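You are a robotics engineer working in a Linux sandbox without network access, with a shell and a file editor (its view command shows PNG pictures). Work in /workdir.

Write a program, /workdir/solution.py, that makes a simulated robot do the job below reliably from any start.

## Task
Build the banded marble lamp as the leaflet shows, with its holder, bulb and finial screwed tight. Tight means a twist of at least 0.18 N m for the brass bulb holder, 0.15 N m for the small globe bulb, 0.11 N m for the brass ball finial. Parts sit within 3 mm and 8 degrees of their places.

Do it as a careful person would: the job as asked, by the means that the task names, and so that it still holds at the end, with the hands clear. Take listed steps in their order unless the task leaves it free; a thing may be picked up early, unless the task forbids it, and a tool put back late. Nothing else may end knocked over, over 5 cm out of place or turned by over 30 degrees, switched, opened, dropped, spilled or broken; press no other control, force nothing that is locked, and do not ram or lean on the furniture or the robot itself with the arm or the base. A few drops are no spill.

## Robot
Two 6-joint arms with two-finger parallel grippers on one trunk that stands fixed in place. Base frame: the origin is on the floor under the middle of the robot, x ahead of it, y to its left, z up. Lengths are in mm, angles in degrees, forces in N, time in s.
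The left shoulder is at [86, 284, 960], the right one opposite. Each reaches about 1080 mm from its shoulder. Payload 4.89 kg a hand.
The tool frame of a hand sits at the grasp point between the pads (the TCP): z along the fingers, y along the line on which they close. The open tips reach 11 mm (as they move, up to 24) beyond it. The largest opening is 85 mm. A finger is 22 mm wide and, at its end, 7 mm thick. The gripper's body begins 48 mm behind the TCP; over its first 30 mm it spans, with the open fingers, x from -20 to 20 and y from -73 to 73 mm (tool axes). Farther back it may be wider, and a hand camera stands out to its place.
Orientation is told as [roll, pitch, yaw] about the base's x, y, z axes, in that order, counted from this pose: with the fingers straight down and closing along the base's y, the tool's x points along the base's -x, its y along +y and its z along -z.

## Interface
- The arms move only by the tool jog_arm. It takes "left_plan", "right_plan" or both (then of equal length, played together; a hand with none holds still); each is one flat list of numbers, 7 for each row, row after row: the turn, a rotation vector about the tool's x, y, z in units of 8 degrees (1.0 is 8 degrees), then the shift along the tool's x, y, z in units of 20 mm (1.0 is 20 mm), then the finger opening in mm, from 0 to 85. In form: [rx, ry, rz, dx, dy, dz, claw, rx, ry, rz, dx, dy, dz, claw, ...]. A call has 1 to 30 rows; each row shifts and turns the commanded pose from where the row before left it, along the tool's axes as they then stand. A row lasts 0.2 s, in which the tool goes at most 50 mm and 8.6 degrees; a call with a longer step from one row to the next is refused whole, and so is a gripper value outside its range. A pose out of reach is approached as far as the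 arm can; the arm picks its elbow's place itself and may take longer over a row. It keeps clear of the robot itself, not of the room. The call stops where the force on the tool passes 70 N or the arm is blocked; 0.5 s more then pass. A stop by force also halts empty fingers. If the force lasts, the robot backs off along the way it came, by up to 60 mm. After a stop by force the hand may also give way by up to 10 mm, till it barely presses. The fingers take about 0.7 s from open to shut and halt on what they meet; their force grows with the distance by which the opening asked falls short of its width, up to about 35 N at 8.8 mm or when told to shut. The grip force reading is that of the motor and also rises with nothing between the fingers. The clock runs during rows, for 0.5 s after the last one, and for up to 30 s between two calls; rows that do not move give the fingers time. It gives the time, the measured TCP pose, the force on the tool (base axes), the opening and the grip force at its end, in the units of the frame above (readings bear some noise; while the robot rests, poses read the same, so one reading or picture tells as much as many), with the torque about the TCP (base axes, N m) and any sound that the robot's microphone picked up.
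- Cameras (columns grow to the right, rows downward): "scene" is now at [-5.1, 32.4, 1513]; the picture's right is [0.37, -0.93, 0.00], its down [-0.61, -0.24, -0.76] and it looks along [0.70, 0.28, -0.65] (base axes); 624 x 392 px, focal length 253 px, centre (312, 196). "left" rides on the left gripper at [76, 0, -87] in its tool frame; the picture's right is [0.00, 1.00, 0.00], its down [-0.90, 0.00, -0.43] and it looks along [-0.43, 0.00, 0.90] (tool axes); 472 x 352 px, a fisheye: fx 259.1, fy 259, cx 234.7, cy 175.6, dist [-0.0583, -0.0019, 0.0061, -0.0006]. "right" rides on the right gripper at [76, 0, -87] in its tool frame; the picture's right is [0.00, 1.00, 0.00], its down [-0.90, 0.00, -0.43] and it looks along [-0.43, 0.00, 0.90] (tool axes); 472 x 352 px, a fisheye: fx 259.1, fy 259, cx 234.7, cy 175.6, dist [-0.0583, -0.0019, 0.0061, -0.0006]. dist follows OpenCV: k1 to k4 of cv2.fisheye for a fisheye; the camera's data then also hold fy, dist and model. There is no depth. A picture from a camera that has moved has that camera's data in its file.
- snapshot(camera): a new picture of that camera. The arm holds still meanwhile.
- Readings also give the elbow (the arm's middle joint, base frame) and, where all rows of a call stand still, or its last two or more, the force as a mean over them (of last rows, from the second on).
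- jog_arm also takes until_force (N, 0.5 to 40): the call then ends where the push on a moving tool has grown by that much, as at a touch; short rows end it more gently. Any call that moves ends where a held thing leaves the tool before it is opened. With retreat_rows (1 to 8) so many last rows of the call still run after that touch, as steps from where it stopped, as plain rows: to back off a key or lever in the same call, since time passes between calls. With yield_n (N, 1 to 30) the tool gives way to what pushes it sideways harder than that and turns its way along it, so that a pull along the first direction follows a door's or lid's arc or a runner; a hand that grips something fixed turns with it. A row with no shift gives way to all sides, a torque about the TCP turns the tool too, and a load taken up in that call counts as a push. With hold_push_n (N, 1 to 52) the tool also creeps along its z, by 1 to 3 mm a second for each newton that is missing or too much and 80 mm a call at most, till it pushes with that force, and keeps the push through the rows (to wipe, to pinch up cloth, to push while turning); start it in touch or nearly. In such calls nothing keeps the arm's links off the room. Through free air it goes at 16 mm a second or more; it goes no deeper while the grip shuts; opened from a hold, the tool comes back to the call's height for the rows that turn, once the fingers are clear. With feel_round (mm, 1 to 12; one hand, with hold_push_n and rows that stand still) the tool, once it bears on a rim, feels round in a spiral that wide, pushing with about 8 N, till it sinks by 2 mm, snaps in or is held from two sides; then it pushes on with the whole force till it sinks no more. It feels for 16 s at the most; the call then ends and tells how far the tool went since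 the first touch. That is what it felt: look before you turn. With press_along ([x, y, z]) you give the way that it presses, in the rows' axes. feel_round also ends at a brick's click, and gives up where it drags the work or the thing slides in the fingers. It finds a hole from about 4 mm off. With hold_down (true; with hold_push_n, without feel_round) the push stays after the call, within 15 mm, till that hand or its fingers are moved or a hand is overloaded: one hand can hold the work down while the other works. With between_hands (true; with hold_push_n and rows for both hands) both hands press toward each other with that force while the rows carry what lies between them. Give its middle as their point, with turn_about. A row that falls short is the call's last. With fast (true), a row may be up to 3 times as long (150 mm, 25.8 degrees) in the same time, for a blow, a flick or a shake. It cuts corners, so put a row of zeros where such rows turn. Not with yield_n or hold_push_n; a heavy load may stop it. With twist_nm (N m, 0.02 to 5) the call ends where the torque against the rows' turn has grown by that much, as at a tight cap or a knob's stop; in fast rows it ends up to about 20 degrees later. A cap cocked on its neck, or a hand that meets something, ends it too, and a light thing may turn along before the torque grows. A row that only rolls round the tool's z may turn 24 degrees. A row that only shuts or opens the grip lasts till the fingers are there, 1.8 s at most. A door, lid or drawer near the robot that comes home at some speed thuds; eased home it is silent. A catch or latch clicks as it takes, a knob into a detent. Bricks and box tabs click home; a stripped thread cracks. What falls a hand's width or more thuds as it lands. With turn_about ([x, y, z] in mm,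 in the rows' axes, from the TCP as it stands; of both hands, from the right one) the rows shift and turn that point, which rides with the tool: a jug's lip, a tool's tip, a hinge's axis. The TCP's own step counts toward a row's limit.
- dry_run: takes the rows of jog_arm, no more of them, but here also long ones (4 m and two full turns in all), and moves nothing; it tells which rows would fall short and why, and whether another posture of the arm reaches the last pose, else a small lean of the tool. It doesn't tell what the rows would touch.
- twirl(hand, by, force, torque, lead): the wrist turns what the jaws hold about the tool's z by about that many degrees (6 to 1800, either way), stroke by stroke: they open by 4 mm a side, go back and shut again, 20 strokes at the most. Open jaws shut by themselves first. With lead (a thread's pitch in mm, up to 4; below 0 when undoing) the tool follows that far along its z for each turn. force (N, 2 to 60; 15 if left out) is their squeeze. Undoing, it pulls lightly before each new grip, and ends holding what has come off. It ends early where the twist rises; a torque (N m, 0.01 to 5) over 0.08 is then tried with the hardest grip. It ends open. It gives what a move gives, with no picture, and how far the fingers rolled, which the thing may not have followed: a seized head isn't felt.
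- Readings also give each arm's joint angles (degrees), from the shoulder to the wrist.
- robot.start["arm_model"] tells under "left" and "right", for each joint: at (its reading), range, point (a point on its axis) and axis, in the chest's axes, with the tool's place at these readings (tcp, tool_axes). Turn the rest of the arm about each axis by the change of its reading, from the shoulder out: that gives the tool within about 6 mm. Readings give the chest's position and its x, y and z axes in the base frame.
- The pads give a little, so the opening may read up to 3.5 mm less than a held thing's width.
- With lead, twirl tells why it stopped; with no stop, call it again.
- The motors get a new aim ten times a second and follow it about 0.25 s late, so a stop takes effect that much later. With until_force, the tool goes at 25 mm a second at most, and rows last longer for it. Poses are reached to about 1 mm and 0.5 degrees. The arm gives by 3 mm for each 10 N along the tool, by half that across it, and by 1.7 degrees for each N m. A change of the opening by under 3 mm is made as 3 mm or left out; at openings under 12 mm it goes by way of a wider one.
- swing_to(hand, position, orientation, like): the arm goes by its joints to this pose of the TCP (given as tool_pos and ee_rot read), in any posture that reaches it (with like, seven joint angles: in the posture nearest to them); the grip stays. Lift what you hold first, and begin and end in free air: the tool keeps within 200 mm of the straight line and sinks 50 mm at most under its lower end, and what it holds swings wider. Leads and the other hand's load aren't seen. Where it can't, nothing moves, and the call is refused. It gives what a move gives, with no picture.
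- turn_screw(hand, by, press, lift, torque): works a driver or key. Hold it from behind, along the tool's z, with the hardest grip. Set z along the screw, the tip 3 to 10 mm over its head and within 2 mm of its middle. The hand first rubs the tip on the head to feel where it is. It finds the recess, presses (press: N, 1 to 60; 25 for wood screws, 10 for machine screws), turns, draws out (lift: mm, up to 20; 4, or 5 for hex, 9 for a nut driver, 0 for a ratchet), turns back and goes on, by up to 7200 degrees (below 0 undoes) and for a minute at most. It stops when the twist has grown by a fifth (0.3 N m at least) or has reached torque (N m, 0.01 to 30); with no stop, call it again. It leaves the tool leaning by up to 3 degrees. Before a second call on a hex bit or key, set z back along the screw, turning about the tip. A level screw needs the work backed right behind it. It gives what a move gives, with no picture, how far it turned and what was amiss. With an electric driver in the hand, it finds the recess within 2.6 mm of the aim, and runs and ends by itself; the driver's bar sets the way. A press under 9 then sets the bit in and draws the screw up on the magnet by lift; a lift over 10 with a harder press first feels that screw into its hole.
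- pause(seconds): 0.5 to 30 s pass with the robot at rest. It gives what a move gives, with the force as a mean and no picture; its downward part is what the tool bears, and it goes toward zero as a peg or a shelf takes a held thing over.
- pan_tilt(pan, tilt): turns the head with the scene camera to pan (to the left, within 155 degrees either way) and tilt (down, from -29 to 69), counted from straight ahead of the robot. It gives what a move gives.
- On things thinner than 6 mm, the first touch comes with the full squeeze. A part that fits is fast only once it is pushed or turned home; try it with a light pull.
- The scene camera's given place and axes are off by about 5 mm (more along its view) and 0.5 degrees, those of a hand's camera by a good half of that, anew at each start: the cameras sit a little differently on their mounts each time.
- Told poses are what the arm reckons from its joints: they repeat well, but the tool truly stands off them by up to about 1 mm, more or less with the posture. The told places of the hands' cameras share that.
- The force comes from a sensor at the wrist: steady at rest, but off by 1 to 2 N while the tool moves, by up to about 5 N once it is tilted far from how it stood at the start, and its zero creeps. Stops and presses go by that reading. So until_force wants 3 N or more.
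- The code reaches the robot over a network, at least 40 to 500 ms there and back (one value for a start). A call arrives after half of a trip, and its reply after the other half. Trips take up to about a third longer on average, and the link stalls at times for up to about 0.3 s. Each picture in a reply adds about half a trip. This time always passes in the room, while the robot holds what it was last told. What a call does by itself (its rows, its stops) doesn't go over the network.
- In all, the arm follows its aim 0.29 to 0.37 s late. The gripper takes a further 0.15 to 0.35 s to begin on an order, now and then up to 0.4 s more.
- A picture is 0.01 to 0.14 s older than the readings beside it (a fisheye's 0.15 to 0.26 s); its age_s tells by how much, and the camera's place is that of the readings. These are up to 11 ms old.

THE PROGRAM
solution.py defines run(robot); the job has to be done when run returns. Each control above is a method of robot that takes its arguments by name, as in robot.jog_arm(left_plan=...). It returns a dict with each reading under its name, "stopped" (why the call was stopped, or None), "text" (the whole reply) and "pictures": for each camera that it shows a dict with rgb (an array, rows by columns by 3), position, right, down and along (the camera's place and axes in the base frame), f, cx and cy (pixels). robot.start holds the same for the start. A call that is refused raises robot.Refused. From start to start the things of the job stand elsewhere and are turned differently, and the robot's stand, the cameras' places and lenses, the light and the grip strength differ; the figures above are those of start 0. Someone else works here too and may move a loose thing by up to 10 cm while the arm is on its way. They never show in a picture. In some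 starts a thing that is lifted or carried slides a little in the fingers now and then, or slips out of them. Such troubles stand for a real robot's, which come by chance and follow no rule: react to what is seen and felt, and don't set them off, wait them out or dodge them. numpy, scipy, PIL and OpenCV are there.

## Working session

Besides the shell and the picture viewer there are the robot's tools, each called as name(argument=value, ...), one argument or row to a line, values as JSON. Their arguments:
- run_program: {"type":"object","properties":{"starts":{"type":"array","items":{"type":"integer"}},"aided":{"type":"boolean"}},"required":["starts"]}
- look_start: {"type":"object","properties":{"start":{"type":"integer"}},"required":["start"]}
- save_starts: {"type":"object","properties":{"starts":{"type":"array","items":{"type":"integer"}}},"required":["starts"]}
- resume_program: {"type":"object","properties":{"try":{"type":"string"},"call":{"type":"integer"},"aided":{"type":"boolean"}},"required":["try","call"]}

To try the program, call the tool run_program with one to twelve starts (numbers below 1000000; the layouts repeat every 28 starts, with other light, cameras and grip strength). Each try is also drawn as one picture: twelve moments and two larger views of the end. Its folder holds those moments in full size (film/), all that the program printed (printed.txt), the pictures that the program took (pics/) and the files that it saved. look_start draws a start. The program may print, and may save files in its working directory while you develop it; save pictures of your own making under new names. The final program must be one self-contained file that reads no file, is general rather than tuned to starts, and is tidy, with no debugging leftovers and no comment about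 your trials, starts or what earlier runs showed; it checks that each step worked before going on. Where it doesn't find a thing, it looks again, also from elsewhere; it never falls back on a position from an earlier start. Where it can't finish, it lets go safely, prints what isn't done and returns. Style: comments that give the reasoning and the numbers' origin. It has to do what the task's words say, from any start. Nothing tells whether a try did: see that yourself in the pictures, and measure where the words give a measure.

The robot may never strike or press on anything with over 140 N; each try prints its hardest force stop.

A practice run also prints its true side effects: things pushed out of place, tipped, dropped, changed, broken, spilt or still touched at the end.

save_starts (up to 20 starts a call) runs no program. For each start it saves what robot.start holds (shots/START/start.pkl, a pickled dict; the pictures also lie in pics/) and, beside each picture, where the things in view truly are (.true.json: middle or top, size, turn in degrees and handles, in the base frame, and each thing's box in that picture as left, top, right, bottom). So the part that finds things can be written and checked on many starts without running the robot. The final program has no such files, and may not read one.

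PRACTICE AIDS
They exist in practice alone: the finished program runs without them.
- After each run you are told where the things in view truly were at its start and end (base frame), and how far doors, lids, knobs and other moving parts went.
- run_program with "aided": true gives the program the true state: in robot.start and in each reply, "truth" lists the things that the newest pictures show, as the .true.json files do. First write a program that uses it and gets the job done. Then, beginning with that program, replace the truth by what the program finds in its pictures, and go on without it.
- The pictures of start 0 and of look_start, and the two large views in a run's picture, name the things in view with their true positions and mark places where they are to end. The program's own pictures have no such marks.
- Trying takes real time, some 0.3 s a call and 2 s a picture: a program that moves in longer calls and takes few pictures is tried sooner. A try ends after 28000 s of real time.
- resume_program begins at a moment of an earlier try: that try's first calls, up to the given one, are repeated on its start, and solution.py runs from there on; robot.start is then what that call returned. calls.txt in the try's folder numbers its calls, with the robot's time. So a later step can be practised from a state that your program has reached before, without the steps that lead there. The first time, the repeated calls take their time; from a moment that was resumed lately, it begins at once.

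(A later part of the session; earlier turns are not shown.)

```bash
cd /workdir; cat src/90_job.py
```

```text
# ======================================================================================
# Building the lamp
# ======================================================================================

SCREWED = ('holder', 'bulb', 'finial')
PATIENCE, MOST_MOVES = 8, 40  # setbacks and moves spent on one step before the robot gives up


def upright(thing):
    return thing.T[2, 2] > 0.9


def reaches(side, point, reserve=0):
    """Whether the hand gets to a point while pointing straight down."""
    return joints(side, pose(point, hand_down()), -reserve) is not None


def hosts(side, step, base, others, reserve):
    """Whether this arm can fit the step's part to a foot at base."""
    planner = Planner(others, None, step, base, reserve=reserve)
    return any(planner.fitting(side, grip) for grip in grips(Thing(step.kind, base)) if grip.lean in step.leans[:2])


def foreseen(step, site, others):
    """The things as they will be at a later step, when the parts before it have left the bench for the lamp."""
    before = STEPS[:STEPS.index(step)]
    staying = [thing for thing in others if thing.kind != 'foot' and all(thing.kind != done.kind for done in before)]
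    return staying + [site] + [Thing(done.kind, goal) for done in before
                               for goal in done.goals(site.T)[:2 if done.kind == 'saddle' else 1]]


def gap_to(site, thing):
    if np.linalg.norm(thing.middle - site.middle) > thing.shape.radius + 170:
        return np.inf
    return site.shape.distance(place(inverse(site.T) @ thing.T, thing.shape.skin)).min()


def in_the_way(site, others, gap=16.0):
    return [thing for thing in others if thing.kind not in FIXED + ('harp',) and gap_to(site, thing) < gap]


def hemmed_in(site, others):
    """The parts on which the foot would leave no grip free."""
    fixed = [thing for thing in others if thing.kind in FIXED]
    return [part for part in but(others, *fixed) if gap_to(site, part) < 60
            and not Planner(fixed + [site], None).usable_picks(part) and Planner(fixed, None).usable_picks(part)]


def sites(bench, foot, others):
    """Poses for the foot, those first that leave room around it and take the fewest extra moves."""
    fixed = [thing for thing in others if thing.kind in FIXED]
    room = room_map(bench, fixed)
    fetchers = {thing: {side for side in SIDES if reaches(side, thing.middle + HOVER * UP)} or set(SIDES) for thing in others}
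    options = []
    for T in [foot.T] + [pose((x, y, TABLE)) for x in range(670, 860, 12) for y in range(-300, 350, 12)]:
        site, space = Thing('foot', T), room[cell_on_grid(T[:3, 3])]
        if space < 64 or any(gap_to(site, thing) < 8 for thing in fixed):
            continue
        # What lies on its side has to be picked up and stood upright in any case.
        moves = sum(0.1 if thing.kind in SCREWED else 1 for thing in in_the_way(site, others)) + (T is not foot.T)
        # The foot never ends exactly where it is put: 12 degrees of the elbow leave 18 mm of reach for that.
        for reserve, risk in ((12, 0), (4, 1)):
            # An upright hand is 365 mm up for the finial, and for the parts up to the bulb never above 280 mm.
            high, low = ({side for side in SIDES if reaches(side, T[:3, 3] + height * UP, reserve)} for height in (365, 280))
            fitters = {step.kind: high if step.kind in ('harp', 'shade', 'finial') else low for step in STEPS}
            handed_over = sum(thing.kind in fitters and not fetchers[thing] & fitters[thing.kind] for thing in others)
            if high:
                cost = moves + risk + handed_over - 0.5 * (len(high) + len(low)) - min(space, 130) / 25
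                options.append((cost, site, fitters, reserve))
    for _, site, fitters, reserve in sorted(options, key=lambda option: option[0]):
        staying = but(others, *in_the_way(site, others)) + [site]
        # The harp stands nowhere but in its stand, so one grip has to take it from there to the lamp.
        planner = Planner(foreseen(HARP, site, but(staying, *of_kind(staying, 'harp'))), None, HARP, site.T, reserve=reserve)
        if (all(planner.direct(harp) for harp in of_kind(others, 'harp') if upright(harp))
                and all(hosts(side, step, site.T, staying, reserve / 2) for step in STEPS for side in fitters[step.kind])):
            yield site


class Fitter(Workshop):
    def __init__(self, robot):
        super().__init__(robot)
        self.site = None  # the foot, as it is to stand or stands

    def partner(self, step):
        """What this step's part goes onto, and the frame from which its heights count."""
        if step in STEPS:
            return self.lamp, self.base()
        stand = self.loose('stand')
        if not stand:
            raise Trouble('the stand is not to be seen')
        return stand, stand[0].T @ pose(STOWING[step.kind][1] * X)

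    def planner(self, part, step=None, without=(), away=()):
        others, away = but(self.things, part, *without), list(away)
        if self.site is not None:
            away.append((self.site.middle, 190))  # the shade's radius and the hand's
        if step in STEPS[len(self.lamp):]:
            return Planner(others, self.bench, step, self.site.T, away, self.shunned, foreseen(step, self.site, others))
        return Planner(others, self.bench, step, step and self.partner(step)[1], away, self.shunned)

    # ---- single moves, each of which checks that it worked

    def pick(self, arm, part, grip):
        arm.opening = grip.opening
        self.go(arm, hover_over(part.T @ grip.G))
        view = arm.look()
        self.confirm([part], [view])
        for thing in self.vanished(view, [part]):
            raise Trouble(f'the {thing.kind} has been moved', thing)
        T = part.T @ grip.G
        self.shunned.append(T)  # till the part is up
        if arm.feel(between(T, hover_over(T), 20)[0]) > 3 or arm.feel(T) > 1.5:
            raise Trouble(f'the fingers met something at the {part.kind}', part)
        off = (inverse(T) @ arm.tool)[:3, 3] * [1, 0, 1]  # closing centres the part between the pads
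        if part.kind in SCREWED and self.lamp and in_line(part, self.lamp[0], 5):  # left from an earlier attempt
            self.unscrew(arm, STEPS[len(self.lamp) - 1])
        arm.fingers(0)
        if arm.empty or not grip.width - 4.5 < arm.width < grip.width + 3.5:
            raise Trouble(f'the fingers shut to {arm.width} mm on the {part.kind}', part)
        arm.held, arm.in_hand, arm.source = part, inverse(grip.shut.G @ pose(off)), part.T
        # The foot weighs 9 N and no other part over 3 N: a harder pull would lift what the part is caught on.
        if arm.feel(shifted(arm.tool, 22 * UP), force=25 if part.kind == 'foot' else 9) > 3:
            arm.feel(T)
            self.release(arm)
            raise Trouble(f'the {part.kind} is caught', part)
        self.shunned.pop()
        arm.follow([shifted(arm.tool, (HOVER - 22) * UP)], step=15)

    def release(self, arm):
        arm.held = None
        arm.fingers(opening_for(arm.width))

    def put(self, arm, T):
        """Set the held part down on the bench."""
        part, as_picked = arm.held, T @ inverse(arm.in_hand)

        def early():
            # One picture tells little of depth, so the fingertips and the grip as it was taken have to agree with it.
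            return min((part.T - T)[2, 3], (arm.tool - as_picked)[2, 3], bench_gap(arm.tool, arm.width) + 2) > 6

        self.go(arm, hover_over(as_picked))
        self.see_held(arm, arm.look())
        tool = T @ inverse(arm.in_hand)
        if arm.feel(shifted(tool, 10 * UP), step=15) < 3:
            arm.feel(shifted(tool, -15 * UP), step=4)
        # An early touch means that the part has slid down in the fingers, or that something is under it.
        if early() and self.see_held(arm, arm.look()) > FIRM and early():
            self.shunned.append(tool)
            raise Trouble(f'the {part.kind} did not meet the bench where it should')
        self.release(arm)
        part.T, part.level, part.fallen = T, True, False
        arm.follow([hover_over(arm.tool)], step=15, rest=2)
        self.confirm([part], [arm.look()])

    def push(self, arm, part, first, last):
        """Slide a part along the bench with the shut fingers. Where it ends has to be seen."""
        arm.opening = 0
        self.go(arm, backed(first))
        self.confirm([part], [arm.look()])
        self.shunned.append(first)
        if arm.feel(first) < 3:
            arm.feel(last, force=8)
        arm.feel(backed(shifted(arm.tool, 4 * unit((first - last)[:3, 3]))), force=12)
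        raise Trouble(f'the {part.kind} had to be pushed into the open', part)

    def mate(self, arm, step, goal):
        """Lower the held part onto its partner till it is home; returns the pose of its seat."""
        part, on_base = arm.held, inverse(self.partner(step)[1]) @ goal

        def tool_at(height):
            T = shifted(self.partner(step)[1] @ on_base, (height - step.seat) * UP)
            tool = T @ inverse(arm.in_hand)
            # Twirling turns about the tool's z, so that has to be plumb.
            return turned(tool, align(tool[:3, 2], -UP), T[:3, 3]) if step.thread else tool

        def height():
            return part.T[2, 3] - TABLE

        def sink():
            arm.feel(shifted(arm.tool, (step.rests - 7 - height()) * UP))
            if step.on_rod and step.home < height() < SHOULDER - 10:  # it only rubs
                arm.feel(shifted(arm.tool, (step.rests - 7 - height()) * UP))
            elif not step.on_rod and step.home < height() < step.home + 6:  # it may have slid in the fingers
                self.see_held(arm, arm.look())
            return height() < step.home

        def tap_round():
            for way in circle(5)[[0, 2, 4, 1, 3]]:
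                arm.follow([shifted(arm.tool, 4 * UP), shifted(tool_at(height() + 4), step.taps * way)], step=15)
                if sink():
                    return

        search = tap_round if step.taps else arm.feel_round
        for _ in range(3):
            self.go(arm, step.stand_off(tool_at(step.seat), step.halts[0]))
            for halt in step.halts:
                if halt < step.halts[0] and arm.feel(tool_at(halt), step=15) > 3:
                    raise Trouble(f'the {part.kind} met something on its way down')
                # Part and partner in one picture: what is left of the camera's errors shifts both alike.
                view = arm.look()
                if self.see_held(arm, view) < FIRM:
                    raise Trouble(f'the {part.kind} has shifted in the fingers')
                self.confirm(self.partner(step)[0], [view])
                arm.follow([tool_at(halt)], step=15)
            if step.thread and angle(arm.in_hand[:3, 2], -UP) > 4:
                raise Trouble(f'the {part.kind} sits askew in the fingers')
            for over in (8, 4):  # each short move ends nearer its aim than a long one does
                arm.follow([tool_at(step.meets + over)], step=15)
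            stuck_at = np.inf
            while not sink():
                if height() > stuck_at - 2:
                    break
                stuck_at = height()
                search()
            else:
                if height() < step.rests - 5:
                    raise Trouble(f'the {part.kind} met nothing', *self.partner(step)[0][:1])
                if part.kind != 'harp' or self.see_held(arm, arm.look()) > FIRM and not astray(step, part, self.partner(step)[1]):
                    return self.partner(step)[1] @ on_base
            arm.feel(shifted(arm.tool, (step.halts[0] - height()) * UP), force=12)
        raise Trouble(f'the {part.kind} does not go on')

    def screw(self, arm, step):
        """Twirl the part till it is tight. The turns that this takes show whether it ran down its thread."""
        part, thread, rolled, torque = arm.held, step.thread, 0, step.thread.asked
        slid = arm.in_hand[2, 3] - (PINCH[part.kind][0] + fingertip(arm.width) - 10)
        if slid > 4:  # it would screw itself out of the fingers, so they take it lower down
            self.release(arm)
            arm.feel(shifted(arm.tool, -slid * UP))
        arm.held = None
        for _ in range(8):
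            more, stopped = arm.twirl(np.clip(step.turns + 540 - rolled, 90, 1800), torque, thread.pitch)
            rolled += more
            if arm.empty:
                raise Trouble(f'the {part.kind} has got out of the fingers', part)
            if stopped and 'torque asked for' in stopped:
                if rolled > 0.6 * step.turns:
                    return
                break
            if stopped:  # the fingers slip before the twist is reached: a smaller margin has to do
                torque = max(0.85 * torque, 1.3 * thread.needed)
            elif rolled > step.turns + 700:
                break
        self.unscrew(arm, step)
        arm.fingers(0)
        arm.held = part
        raise Trouble(f'the {part.kind} does not run on its thread', part)

    def unscrew(self, arm, step):
        """Undo the part between the open fingers; twirl ends holding it once it has come off."""
        rolled = 0
        while rolled < step.turns + 720 and arm.width > PINCH[step.kind][1] + 3:
            rolled += max(arm.twirl(-900, 1.5 * step.thread.asked, step.thread.pitch)[0], 300)

    def attach(self, arm, step, goal):
        part = arm.held
        self.shunned.append(step.stand_off(goal @ inverse(arm.in_hand), step.halts[0]))  # till the part is home
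        seat = self.mate(arm, step, goal)
        self.shunned.pop()
        if step.thread:
            self.screw(arm, step)
            seat = self.base() @ pose(step.seat * UP)
        else:
            self.release(arm)
        part.T, part.level = seat, True
        if step in STEPS:
            self.lamp.append(part)
            self.shunned.clear()  # the next part starts with every pose open to it
        arm.follow([backed(arm.tool)], step=15, rest=2)
        view = arm.look()
        self.confirm(self.lamp if step in STEPS else self.partner(step)[0] + [part], [view])
        # Between the saddle's seat and the rod's shoulder there is too little to go by feel alone.
        if step.kind == 'saddle' or step is HARP and (support([part], [view], self.things) or 0) < FIRM:
            self.things.remove(part)
            self.lost.append(self.lamp.pop())
            self.adopt(step, self.find_on_lamp(step, [view]), FAINT)
        if step is STEPS[-1]:
            self.plumb(arm)

    def plumb(self, arm):
        """The harp rocks in its sleeves, by 4 mm at the top. Held straight by the finial and twisted, it wedges in them."""
        foot, harp, finial = self.lamp[0], of_kind(self.lamp, 'harp')[0], self.lamp[-1]
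        for _ in range(3):
            if in_line(finial, foot, 2):
                return
            over_foot = place(foot.T, (STEPS[-1].seat + KNOB + fingertip(PINCH['finial'][1]) - 10) * UP)
            poses = [pose(over_foot, hand_down(bearing(harp.T[:3, 0]) + yaw)) for yaw in (0, 180)]
            T = min(poses, key=lambda T: askew(T, arm.tool) + 180 * (joints(arm.side, backed(T)) is None))
            self.go(arm, backed(T))
            if arm.feel(between(T, backed(T), 10)[0]) < 3 and arm.feel(T) < 3:
                arm.fingers(0)
                arm.play([np.r_[2 * UP, 0, 0, 0]] * 5, twist_nm=0.08)  # the way that tightens the finial
                self.release(arm)
            arm.follow([backed(T)], step=15, rest=2)
            self.confirm(self.lamp, [arm.look()])

    # ---- setting up

    def set_up_foot(self):
        """Make the next move toward standing the foot where both arms can work on it."""
        if not self.loose('foot'):
            raise Trouble('the foot is not to be seen')
        foot = self.loose('foot')[0]
        others, stuck = but(self.things, foot), []
        for site in itertools.islice(sites(self.bench, foot, others), 30):
            self.site = site
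            for thing in others:
                thing.ready = False
            hemmed = hemmed_in(site, others)
            blocking = in_the_way(site, others) + hemmed
            if self.prepare() or any(self.shift_aside(part) for part in blocking):
                return
            if not hemmed + in_the_way(site, others, 8) and (site.T is foot.T or self.move_foot(foot, site, others)):
                self.lamp, self.site = [foot], foot
                return
            stuck += blocking
        if not stuck:
            raise Trouble('there is no place to build the lamp')
        self.make_room(of_kind(STEPS, stuck[0].kind)[0], stuck[0])

    def move_foot(self, foot, site, others):
        """Carry the foot by its rod, under which its weight hangs plumb."""
        ways = []
        for cost, side, grip in self.planner(foot).picks(foot, range(-2, 5)):
            for yaw in SQUARE if can_grip(side, foot, grip, others) else ():
                there = Thing('foot', site.T @ pose(R=turn(UP, yaw)))
                if can_grip(side, there, grip, others):
                    ways.append((cost + strain(joints(side, there.T @ grip.G)) + abs(grip.lean - 1) / 4
                                 + angle(there.T[:3, 0], foot.T[:3, 0]) / 180, side, grip, there.T))
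        if ways:
            _, side, grip, T = min(ways, key=lambda way: way[0])
            self.pick(self.arms[side], foot, grip)
            self.put(self.arms[side], T)
        return bool(ways)

    # ---- fitting the parts

    def begin(self, step, part, regrips):
        """Carry out the first move of a plan with so many regrips, if there is such a plan."""
        plan = lifts_off(part, but(self.things, part)) and self.planner(part, step).plan(part, regrips)
        if plan:
            side, grip, T = plan[0]
            self.pick(self.arms[side], part, grip)
            if regrips:
                self.put(self.arms[side], T)
            else:
                self.attach(self.arms[side], step, T)
        return bool(plan)

    def prepare(self):
        """Regrip early what will need it: a leaning or far-reaching arm needs room that the lamp will take."""
        for step in STEPS[len(self.lamp):]:
            for part in self.loose(step.kind):
                stow = part.kind in STOWING and not upright(part)
                part.ready = part.ready or not stow and bool(self.planner(part, step).direct(part))
                if not part.ready:
                    self.inspect(part)
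                    if any(self.begin(STOWING[part.kind][0], part, regrips - 1) if stow else self.begin(step, part, regrips)
                           for regrips in (1, 2)):
                        return True
        return False

    def advance(self, step):
        """Make the next move toward fitting this step's part."""
        parts = self.loose(step.kind)
        if not parts:
            raise Trouble(f'no {step.kind} is to be seen')
        for part in parts:
            self.inspect(part)
        if step.kind in STOWING and not upright(parts[0]):
            step = STOWING[step.kind][0]
        if not any(self.begin(step, part, regrips) for regrips in range(3) for part in parts):
            self.make_room(step, max(parts, key=lambda part: load_gap(part, but(self.things, part))))

    def make_room(self, step, part):
        """Move a loose neighbour that keeps the hand from a part, or else get the part itself into the open."""
        def is_key(other):
            planner = self.planner(part, step, [other])
            return lifts_off(part, planner.others) and (planner.plan(part, 0) or planner.plan(part, 1))

        near = [other for other in but(self.loose(), part) if other.kind not in FIXED + ('harp',)
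                and np.linalg.norm(other.middle - part.middle) < 130 + other.shape.radius]
        near.sort(key=lambda other: -overlap(part, other))
        for thing in itertools.chain(filter(is_key, near), [part], (other for other in near if overlap(part, other) > -30)):
            if self.shift_aside(thing, [(part.middle, 170)]):
                return
        stowed = on_peg(part) or part.kind in STOWING and upright(part)  # a push would take the board along
        for side, first, last in () if stowed else self.planner(part).pushes(part):
            self.push(self.arms[side], part, first, last)
        raise Trouble(f'no grip on the {step.kind} is free', part)

    def shift_aside(self, thing, away=()):
        """Put a thing elsewhere: upright if that can be had in one move, and at worst just as it lies."""
        if not lifts_off(thing, but(self.things, thing)):
            return False
        self.inspect(thing)
        if thing.kind == 'bulb' and not upright(thing) and self.begin(STOWING['bulb'][0], thing, 0):
            return True
        planner = self.planner(thing, away=[(thing.middle, 100), *away])
        picks, ups = planner.usable_picks(thing), ways_up(thing) + [thing.T[2, :3]]
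        for side, grip, there in planner.placings(thing.kind, picks, ups, planner.spots(thing)):
            self.pick(self.arms[side], thing, grip)
            self.put(self.arms[side], there.T)
            return True
        return False

    # ---- when something goes wrong

    def rise(self, arm):
        """Straight up, the way it came down, till the hand and its load are clear of everything."""
        others = but(self.things, arm.held)
        for lift in range(0, 200, 15):
            T = shifted(arm.tool, lift * UP)
            if joints(arm.side, shifted(T, 15 * UP), SLACK) is None:
                break
            load = 30 if arm.held is None else load_gap(Thing(arm.held.kind, T @ arm.in_hand), others)
            if bench_gap(T, arm.width) > 45 and min(load, hand_gap(T, arm.width, others)) > 8:
                break
        if lift:
            arm.feel(T, force=25)

    def set_down(self, arm):
        """Leave what the hand holds where it can be picked up again."""
        part, grip = arm.held, Grip(inverse(arm.in_hand), 0, arm.width)
        planner, picks = self.planner(part), [(0, arm.side, grip)]
        for _, _, there in planner.placings(part.kind, picks, ways_up(Thing(part.kind, arm.source)), planner.spots(part)):
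            return self.put(arm, there.T)
        if part.kind in STOWING and not any(stand.doubted for stand in self.loose('stand')):
            step = STOWING[part.kind][0]
            fitting = self.planner(part, step).fitting(arm.side, grip)
            if fitting:
                return self.attach(arm, step, fitting[1])
        # Else it goes down just as it hangs, till it or the fingertips touch.
        sunk = max(0, 1 + part.clearance - bench_gap(arm.tool, grip.opening))
        picks = [(0, arm.side, Grip(inverse(part.T) @ shifted(arm.tool, sunk * UP), 0, arm.width))]
        for _, _, there in planner.placings(part.kind, picks, [part.T[2, :3]], planner.spots(part)):
            return self.put(arm, there.T)
        raise Trouble(f'there is no place for the {part.kind}')

    def clear_hands(self):
        for arm in self.arms.values():
            if arm.held is not None and arm.empty:
                self.things.remove(arm.held)
                self.lost.append(arm.held)
                arm.held.fallen, arm.held = True, None
            if arm.held is None and arm.opening == 0:
                self.release(arm)
            self.rise(arm)
            if arm.held is not None:
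                self.set_down(arm)

    def next_move(self):
        if not self.lamp:
            self.set_up_foot()
        elif not self.prepare():
            self.advance(STEPS[len(self.lamp) - 1])

    def build(self):
        moves, setbacks, unsure = collections.Counter(), collections.Counter(), True
        while len(self.lamp) <= len(STEPS) and moves[len(self.lamp)] < MOST_MOVES and setbacks[len(self.lamp)] < PATIENCE:
            moves[len(self.lamp)] += 1
            try:
                if unsure:
                    self.clear_hands()
                    self.survey()
                    unsure = False
                else:
                    self.next_move()
            except Trouble as trouble:
                print(f'{trouble}; looking again')
                setbacks[len(self.lamp)] += 1
                unsure = True
        self.finish()

    def retire(self, arm):
        if arm.held is not None:  # no better place was found: it is lowered onto whatever is under it
            arm.feel(shifted(arm.tool, (TABLE - arm.tool[2, 3]) * UP))
            self.release(arm)
            self.rise(arm)
        self.park(arm)

    def finish(self):
        for action in [self.clear_hands] + [functools.partial(self.retire, arm) for arm in self.arms.values()]:
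            try:
                action()
            except Trouble as trouble:
                print(trouble)
        undone = [step.kind for step in STEPS[max(len(self.lamp) - 1, 0):]]
        print('not fitted: ' + ', '.join(undone) if undone else 'the lamp is built, and holder, bulb and finial are tight')


def run(robot):
    Fitter(robot).build()
```

```bash
cd /workdir; cat src/10_geom.py src/20_parts.py
```

```text
"""Build the banded marble lamp.

The hand cameras survey the bench, and a shape model of every part is fitted to the edges in
their pictures. The foot is stood where both arms can work on it, and parts that lie on their
side are stood upright. Then the leaflet's steps follow in order: each part is picked up, seen
in one picture with the lamp, and lowered by touch; holder, bulb and finial are twirled till
the twist is reached. Every move is checked by sight or feel. Where a check fails, the robot
empties its hands, surveys the bench anew and plans again.
"""

import collections
import functools
import itertools

import cv2
import numpy as np
from scipy.spatial import ConvexHull
from scipy.spatial.distance import cdist
from scipy.spatial.transform import Rotation

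cv2.setNumThreads(1)

# ======================================================================================
# Geometry. Lengths are in mm, angles in degrees, poses are 4 x 4 matrices.
# ======================================================================================

X, Y, UP = np.eye(3)
TABLE = 740.0  # height of the bench top above the floor


def unit(v):
    v = np.asarray(v, float)
    return v / (np.sqrt((v * v).sum(-1, keepdims=True)) + 1e-12)


def cross(a, b):
    """Cross product along the last axis, without np.cross's overhead."""
    return a[..., [1, 2, 0]] * b[..., [2, 0, 1]] - a[..., [2, 0, 1]] * b[..., [1, 2, 0]]


def turn(axis, degrees):
    return cv2.Rodrigues(np.radians(degrees) * np.asarray(axis, float))[0]


def turn_vector(R):
    return Rotation.from_matrix(R).as_rotvec(degrees=True)


def angle(a, b):
    return np.degrees(np.arccos(np.clip(unit(a) @ unit(b), -1, 1)))


def askew(A, B):
    """The angle between two poses."""
    return np.degrees(np.arccos(np.clip(((A[:3, :3] * B[:3, :3]).sum() - 1) / 2, -1, 1)))


def heading(degrees):
    return np.array([np.cos(np.radians(degrees)), np.sin(np.radians(degrees)), 0.0])


def bearing(v):
    return np.degrees(np.arctan2(v[1], v[0]))


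def pose(p=(0, 0, 0), R=np.eye(3)):
    T = np.eye(4)
    T[:3, :3], T[:3, 3] = R, p
    return T


def inverse(T):
    return pose(-T[:3, :3].T @ T[:3, 3], T[:3, :3].T)


def place(T, points):
    return np.asarray(points, float) @ T[:3, :3].T + T[:3, 3]


def shifted(T, by):
    return pose(T[:3, 3] + by, T[:3, :3])


def turned(T, R, about):
    """T turned by R (base axes) about a point."""
    return pose(about + R @ (T[:3, 3] - about), R @ T[:3, :3])


def align(a, b):
    """The least rotation that takes direction a to direction b."""
    axis = cross(unit(a), unit(b))
    return turn(unit(axis) if axis @ axis > 1e-12 else X, angle(a, b))


def line(a, b, spacing, ends=False):
    """Evenly spaced points on a segment, with or without its ends."""
    a, b = np.asarray(a, float), np.asarray(b, float)
    n = max(1, int(round(np.linalg.norm(b - a) / spacing)))
    t = np.linspace(0, 1, n + 1) if ends else (np.arange(n) + 0.5) / n
    return a + t[:, None] * (b - a)


def circle(n):
    a = (np.arange(n) + 0.5) * 2 * np.pi / n
    return np.column_stack([np.cos(a), np.sin(a), np.zeros(n)])


class Solid:
    """A convex body, kept as the planes that bound it."""

    def __init__(self, corners):
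        self.corners = np.asarray(corners, float)
        self.planes = np.unique(ConvexHull(self.corners).equations.round(4), axis=0)
        self.middle = (self.corners.min(0) + self.corners.max(0)) / 2
        self.radius = np.linalg.norm(self.corners - self.middle, axis=1).max()

    def distance(self, points):
        """Signed distance; a little too small beyond edges, which errs on the safe side."""
        return (self.planes[:, :3] @ points.T + self.planes[:, 3:]).max(0)

    def hides(self, points, eye, grow):
        """Which of the sight lines from the points to the eye pass through the body."""
        at_point = self.planes[:, :3] @ points.T + (self.planes[:, 3:] - grow)
        at_eye = self.planes[:, :3] @ eye + (self.planes[:, 3] - grow)
        t = at_point / (at_point - at_eye[:, None] + 1e-9)
        facing = at_eye > 0
        # A line is inside after crossing the last plane turned from the eye, till it crosses one facing it.
        enter = np.where(at_point[~facing] > 0, t[~facing], 0).max(0, initial=0)
        leave = np.where(at_point[facing] > 0, -1, t[facing]).min(0, initial=1)
        return enter < leave


class Shape:
    """A thing as a union of convex solids, with the contours that a camera sees of it."""

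    def __init__(self, spacing):
        self.spacing = spacing  # between contour samples
        self.solids, self.skin = [], []
        self.creases, self.tubes, self.balls = [], [], []

    def solid(self, corners, skin):
        self.solids.append(Solid(corners))
        self.skin.append(skin)
        return self

    def crease(self, a, b, normal, other_normal):
        tangent = unit(np.subtract(b, a))
        self.creases += [np.r_[p, tangent, normal, other_normal] for p in line(a, b, self.spacing)]

    def ring(self, radius, z, face, at=(0, 0), rim=True):
        """A circle on a face that looks up (face = 1) or down (-1); a rim is seen from the side too."""
        for d in circle(max(10, int(2 * np.pi * radius / self.spacing))):
            self.creases.append(np.r_[np.r_[at, z] + radius * d, cross(UP, d), face * UP, d if rim else face * UP - 0.01 * d])
        return self

    def block(self, low, high, z0, z1, at=(0, 0), hole=0.0):
        """A box or a tapered block: low and high are its (x, y) sizes at z0 and z1."""
        signs = np.array([[1, 1], [-1, 1], [-1, -1], [1, -1]]) / 2
        lower = np.column_stack([signs * low + at, np.full(4, z0)])
        upper = np.column_stack([signs * high + at, np.full(4, z1)])
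        sides = [unit(cross(lower[(i + 1) % 4] - lower[i], upper[i] - lower[i])) for i in range(4)]
        skin = []
        for i in range(4):
            j = (i + 1) % 4
            for a, b, n, m in ((lower[i], lower[j], -UP, sides[i]), (upper[i], upper[j], UP, sides[i]),
                               (lower[i], upper[i], sides[i], sides[i - 1])):
                self.crease(a, b, n, m)
                skin.append(line(a, b, max(8.0, self.spacing), ends=True))
            for z, face in ((z0, -UP), (z1, UP)) if hole else ():
                self.crease(np.r_[signs[i] * hole, z], np.r_[signs[j] * hole, z], face, face - 0.01 * sides[i])
        return self.solid(np.vstack([lower, upper]), np.vstack(skin))

    def cylinder(self, radius, z0, z1, at=(0, 0), ends=(-1, 1), top_radius=None, wall=None):
        radii = (radius, radius if top_radius is None else top_radius)
        a, b = np.r_[at, z0], np.r_[at, z1]
        for face in ends:
            self.ring(radii[face > 0], z1 if face > 0 else z0, face, at)
        self.tubes += [np.r_[p, UP, np.interp(p[2], (z0, z1), radii), side]
                       for p in line(a, b, self.spacing) for side in (-1, 1)]
        rim = circle(max(8, int(radius * 0.6)))
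        skin = [line(a + radii[0] * d, b + radii[1] * d, 12.0, ends=True) for d in rim]
        if wall is None:
            return self.solid(np.vstack([a + radii[0] * circle(16), b + radii[1] * circle(16)]), np.vstack(skin))
        for pair in zip(circle(16), np.roll(circle(16), 1, 0)):
            self.solid([end + r * d for end in (a, b) for r in (radius - wall, radius) for d in pair], np.vstack(skin))
        return self

    def wire(self, points, radius):
        for a, b in zip(np.array(points[:-1], float), np.array(points[1:], float)):
            self.tubes += [np.r_[p, unit(b - a), radius, side] for p in line(a, b, self.spacing) for side in (-1, 1)]
            section = radius * circle(6) @ align(UP, (b - a) * np.sign(b[2] - a[2] + 1e-9)).T
            self.solid(np.vstack([a + section, b + section]), line(a, b, 6.0, ends=True))
        return self

    def ball(self, radius, z):
        self.balls += [np.r_[0, 0, z, radius, d[:2]] for d in circle(int(2 * np.pi * radius / self.spacing))]
        levels = np.radians([-85, -60, -30, 0, 30, 60, 85])
        corners = np.vstack([radius * np.cos(e) * circle(12) + (z + radius * np.sin(e)) * UP for e in levels])
        return self.solid(corners, corners[::2])

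    def done(self, airy):
        """airy: it is all wire and wall, so that the bench shows through it."""
        self.skin = np.unique(np.vstack(self.skin).round(2), axis=0)
        self.creases = np.array(self.creases).reshape(-1, 12)
        self.tubes = np.array(self.tubes).reshape(-1, 8)
        self.balls = np.array(self.balls).reshape(-1, 6)
        self.corners = np.vstack([s.corners for s in self.solids])
        self.middle = (self.corners.min(0) + self.corners.max(0)) / 2
        self.radius = np.linalg.norm(self.corners - self.middle, axis=1).max()
        # Points a few millimetres under the surface: no bench can show where they are.
        half = np.ptp(self.corners, axis=0) / 2
        core = self.middle + (self.skin - self.middle) * np.maximum(1 - 5 / half, 0.3)
        core = self.skin if airy else core[self.distance(core) < -1]
        self.airy = airy
        self.core = core[np.random.default_rng(0).permutation(len(core))[:30]]
        return self

    def distance(self, points):
        return np.min([s.distance(points) for s in self.solids], axis=0)

    def contours(self, eye):
        """Samples of the contour seen from a point, with tangents that have the thing on their right."""
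        c = self.creases
        sight = eye - c[:, :3]
        first, second = (sight * c[:, 6:9]).sum(1), (sight * c[:, 9:]).sum(1)
        # A face at under 6 degrees of grazing shows no edge of its own.
        facing = np.maximum(first, second) > 0.1 * np.linalg.norm(sight, axis=1)
        nearer = np.where((first > second)[:, None], c[:, 6:9], c[:, 9:])
        outward = c[:, 6:9] + c[:, 9:]
        found = [(c[:, :3], c[:, 3:6], outward - (outward * nearer).sum(1, keepdims=True) * nearer, facing)]
        if len(self.tubes):
            t = self.tubes
            sight = eye - t[:, :3]
            across = sight - (sight * t[:, 3:6]).sum(1, keepdims=True) * t[:, 3:6]
            away = np.linalg.norm(across, axis=1, keepdims=True) + 1e-6
            s = np.minimum(t[:, 6:7] / away, 1)
            outward = (s * across + np.sqrt(1 - s * s) * t[:, 7:] * cross(t[:, 3:6], across)) / away
            from_aside = away[:, 0] > t[:, 6] + 0.15 * np.linalg.norm(sight, axis=1)  # end on, a tube shows no flanks
            found.append((t[:, :3] + t[:, 6:7] * outward, t[:, 3:6], outward, from_aside))
        if len(self.balls):
            b = self.balls
            away = np.linalg.norm(eye - b[:, :3], axis=1, keepdims=True)
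            sight = (eye - b[:, :3]) / away
            first = unit(cross(sight, np.array([0.01, 0.02, 1.0])))
            outward = b[:, 4:5] * first + b[:, 5:6] * cross(sight, first)
            s = np.minimum(b[:, 3:4] / away, 1)
            points = b[:, :3] + b[:, 3:4] * (s * sight + np.sqrt(1 - s * s) * outward)
            found.append((points, cross(sight, outward), outward, np.ones(len(b), bool)))
        points, tangents, outward, keep = map(np.concatenate, zip(*found))
        sense = np.where((cross(eye - points, tangents) * outward).sum(1) > 0, 1, -1)
        return points[keep], (tangents * sense[:, None])[keep]


# ======================================================================================
# The kit. Sizes are measured on the parts; each frame has z up as the part is fitted
# and its origin in the middle of its underside.
# ======================================================================================

HOLE = 13.0  # the square hole in the blocks, bands and saddle
SLAB, SHOULDER, ROD_TOP = 26.0, 148.5, 163.0  # the foot: top of its slab, square rod, threaded tip
SLEEVE_X, SADDLE_PLATE, SLEEVE_TOP = 34.7, 6.0, 23.5
HARP_WIRE = [(34.5, 0), (34.5, 19), (41, 45), (41.6, 74), (34, 96.5), (18.2, 107), (8, 109)]
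HARP_HUB, HARP_TOP = (103.0, 115.0), 130.0
SHADE_RADIUS, SHADE_HEIGHT, WASHER = 75.0, 108.0, (99.0, 102.0)
BOARD, PEG_SEAT = 8.0, 18.0
RIB = 0.8  # the holder's ribs stand out of its body by this
GLOBE, KNOB = 49.5, 26.5  # centres of the bulb's globe and the finial's ball
BALLS = {'bulb': GLOBE, 'finial': KNOB}
CUP_X, SOCKET_X, STAND_SEAT = -60.0, 45.0, 12.0  # on the stand


def make_shapes():
    saddle = Shape(3).block((81.4, 32), (81.4, 32), 0, SADDLE_PLATE, hole=HOLE)
    harp = Shape(3).cylinder(11, *HARP_HUB).cylinder(3, HARP_HUB[1], HARP_TOP, ends=(1,))
    stand = Shape(5).block((190, 60), (190, 60), 0, STAND_SEAT).cylinder(13.5, STAND_SEAT, 30, (CUP_X, 0), ends=(1,))
    for side in (-1, 1):
        saddle.cylinder(6, SADDLE_PLATE, SLEEVE_TOP, (side * SLEEVE_X, 0), ends=(1,))
        harp.wire([(side * x, 0, z) for x, z in HARP_WIRE], 2.3)
        stand.cylinder(7, STAND_SEAT, 30, (SOCKET_X + side * SLEEVE_X, 0), ends=(1,))
    shade = Shape(6).cylinder(SHADE_RADIUS, 0, SHADE_HEIGHT, wall=1.5).cylinder(13, *WASHER, ends=(1,))
    for k in range(3):
        shade.wire([r * heading(120 * k) + 100.5 * UP for r in (14, 72)], 1.5)
    # The leaflet is an A3 card that leans back by 25 degrees on a prop; its face looks along -x.
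    leaflet, face = Shape(12), np.array([(125, -210, 269), (0, -210, 0), (0, 210, 0), (125, 210, 269)], float)
    for a, b in zip(face, face[1:]):
        leaflet.crease(a, b, unit([-269, 0, 125]), unit([-269, 0, 125]))
    leaflet.solid(np.vstack([face, face[1:3] + 200 * X]), np.vstack([line(face[i - 1], face[i], 15) for i in range(4)]))
    foot = Shape(4).block((110, 110), (110, 110), 0, SLAB).block((12, 12), (12, 12), SLAB, SHOULDER)
    bulb = Shape(2.5).cylinder(3.5, 0, 3.5, ends=(-1,), top_radius=6.5).cylinder(6.7, 3.5, 18, ends=(-1,))
    bulb.cylinder(7.5, 18, 26, ends=(), top_radius=10.5)
    shapes = {
        'foot': foot.cylinder(5, SHOULDER, ROD_TOP, ends=(1,)),
        'short block': Shape(3).block((56, 56), (40, 40), 0, 32, hole=HOLE),
        'band': Shape(3).block((42.2, 42.2), (42.2, 42.2), 0, 6, hole=HOLE),
        'thin block': Shape(3).block((40, 40), (40, 40), 0, 12, hole=HOLE),
        'tall block': Shape(3).block((40, 40), (52, 52), 0, 44, hole=HOLE),
        'saddle': saddle,
        'holder': Shape(2.5).cylinder(14.2, 0, 40),
        'bulb': bulb.cylinder(10.5, 26, 35, ends=(), top_radius=18).ball(22.4, GLOBE),
        'finial': Shape(2).cylinder(10, 0, 12).ball(13.3, KNOB),
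        'harp': harp,
        'shade': shade,
        'leaflet': leaflet,
        'peg board': Shape(8).block((330, 60), (330, 60), 0, BOARD),
        'stand': stand.ring(7.3, 30, 1, (CUP_X, 0), rim=False),
    }
    return {name: shape.done(name in ('harp', 'shade')) for name, shape in shapes.items()}


SHAPES = make_shapes()


class Thing:
    def __init__(self, kind, T, level=True):
        self.kind, self.shape, self.T = kind, SHAPES[kind], T
        self.level = level  # it lies flat on a known height, so only x, y and yaw are open
        self.score, self.inspected, self.doubted = 0.0, False, False
        self.fallen = False  # it may lie any way up
        self.ready = False  # it lies where one grip will take it to its place on the lamp

    @property
    def T(self):
        return self._T

    @T.setter
    def T(self, T):
        self._T, self.middle = T, place(T, self.shape.middle)

    @property
    def clearance(self):
        """The height of its lowest corner over the bench."""
        return (self.shape.corners @ self.T[2, :3]).min() + self.T[2, 3] - TABLE
```

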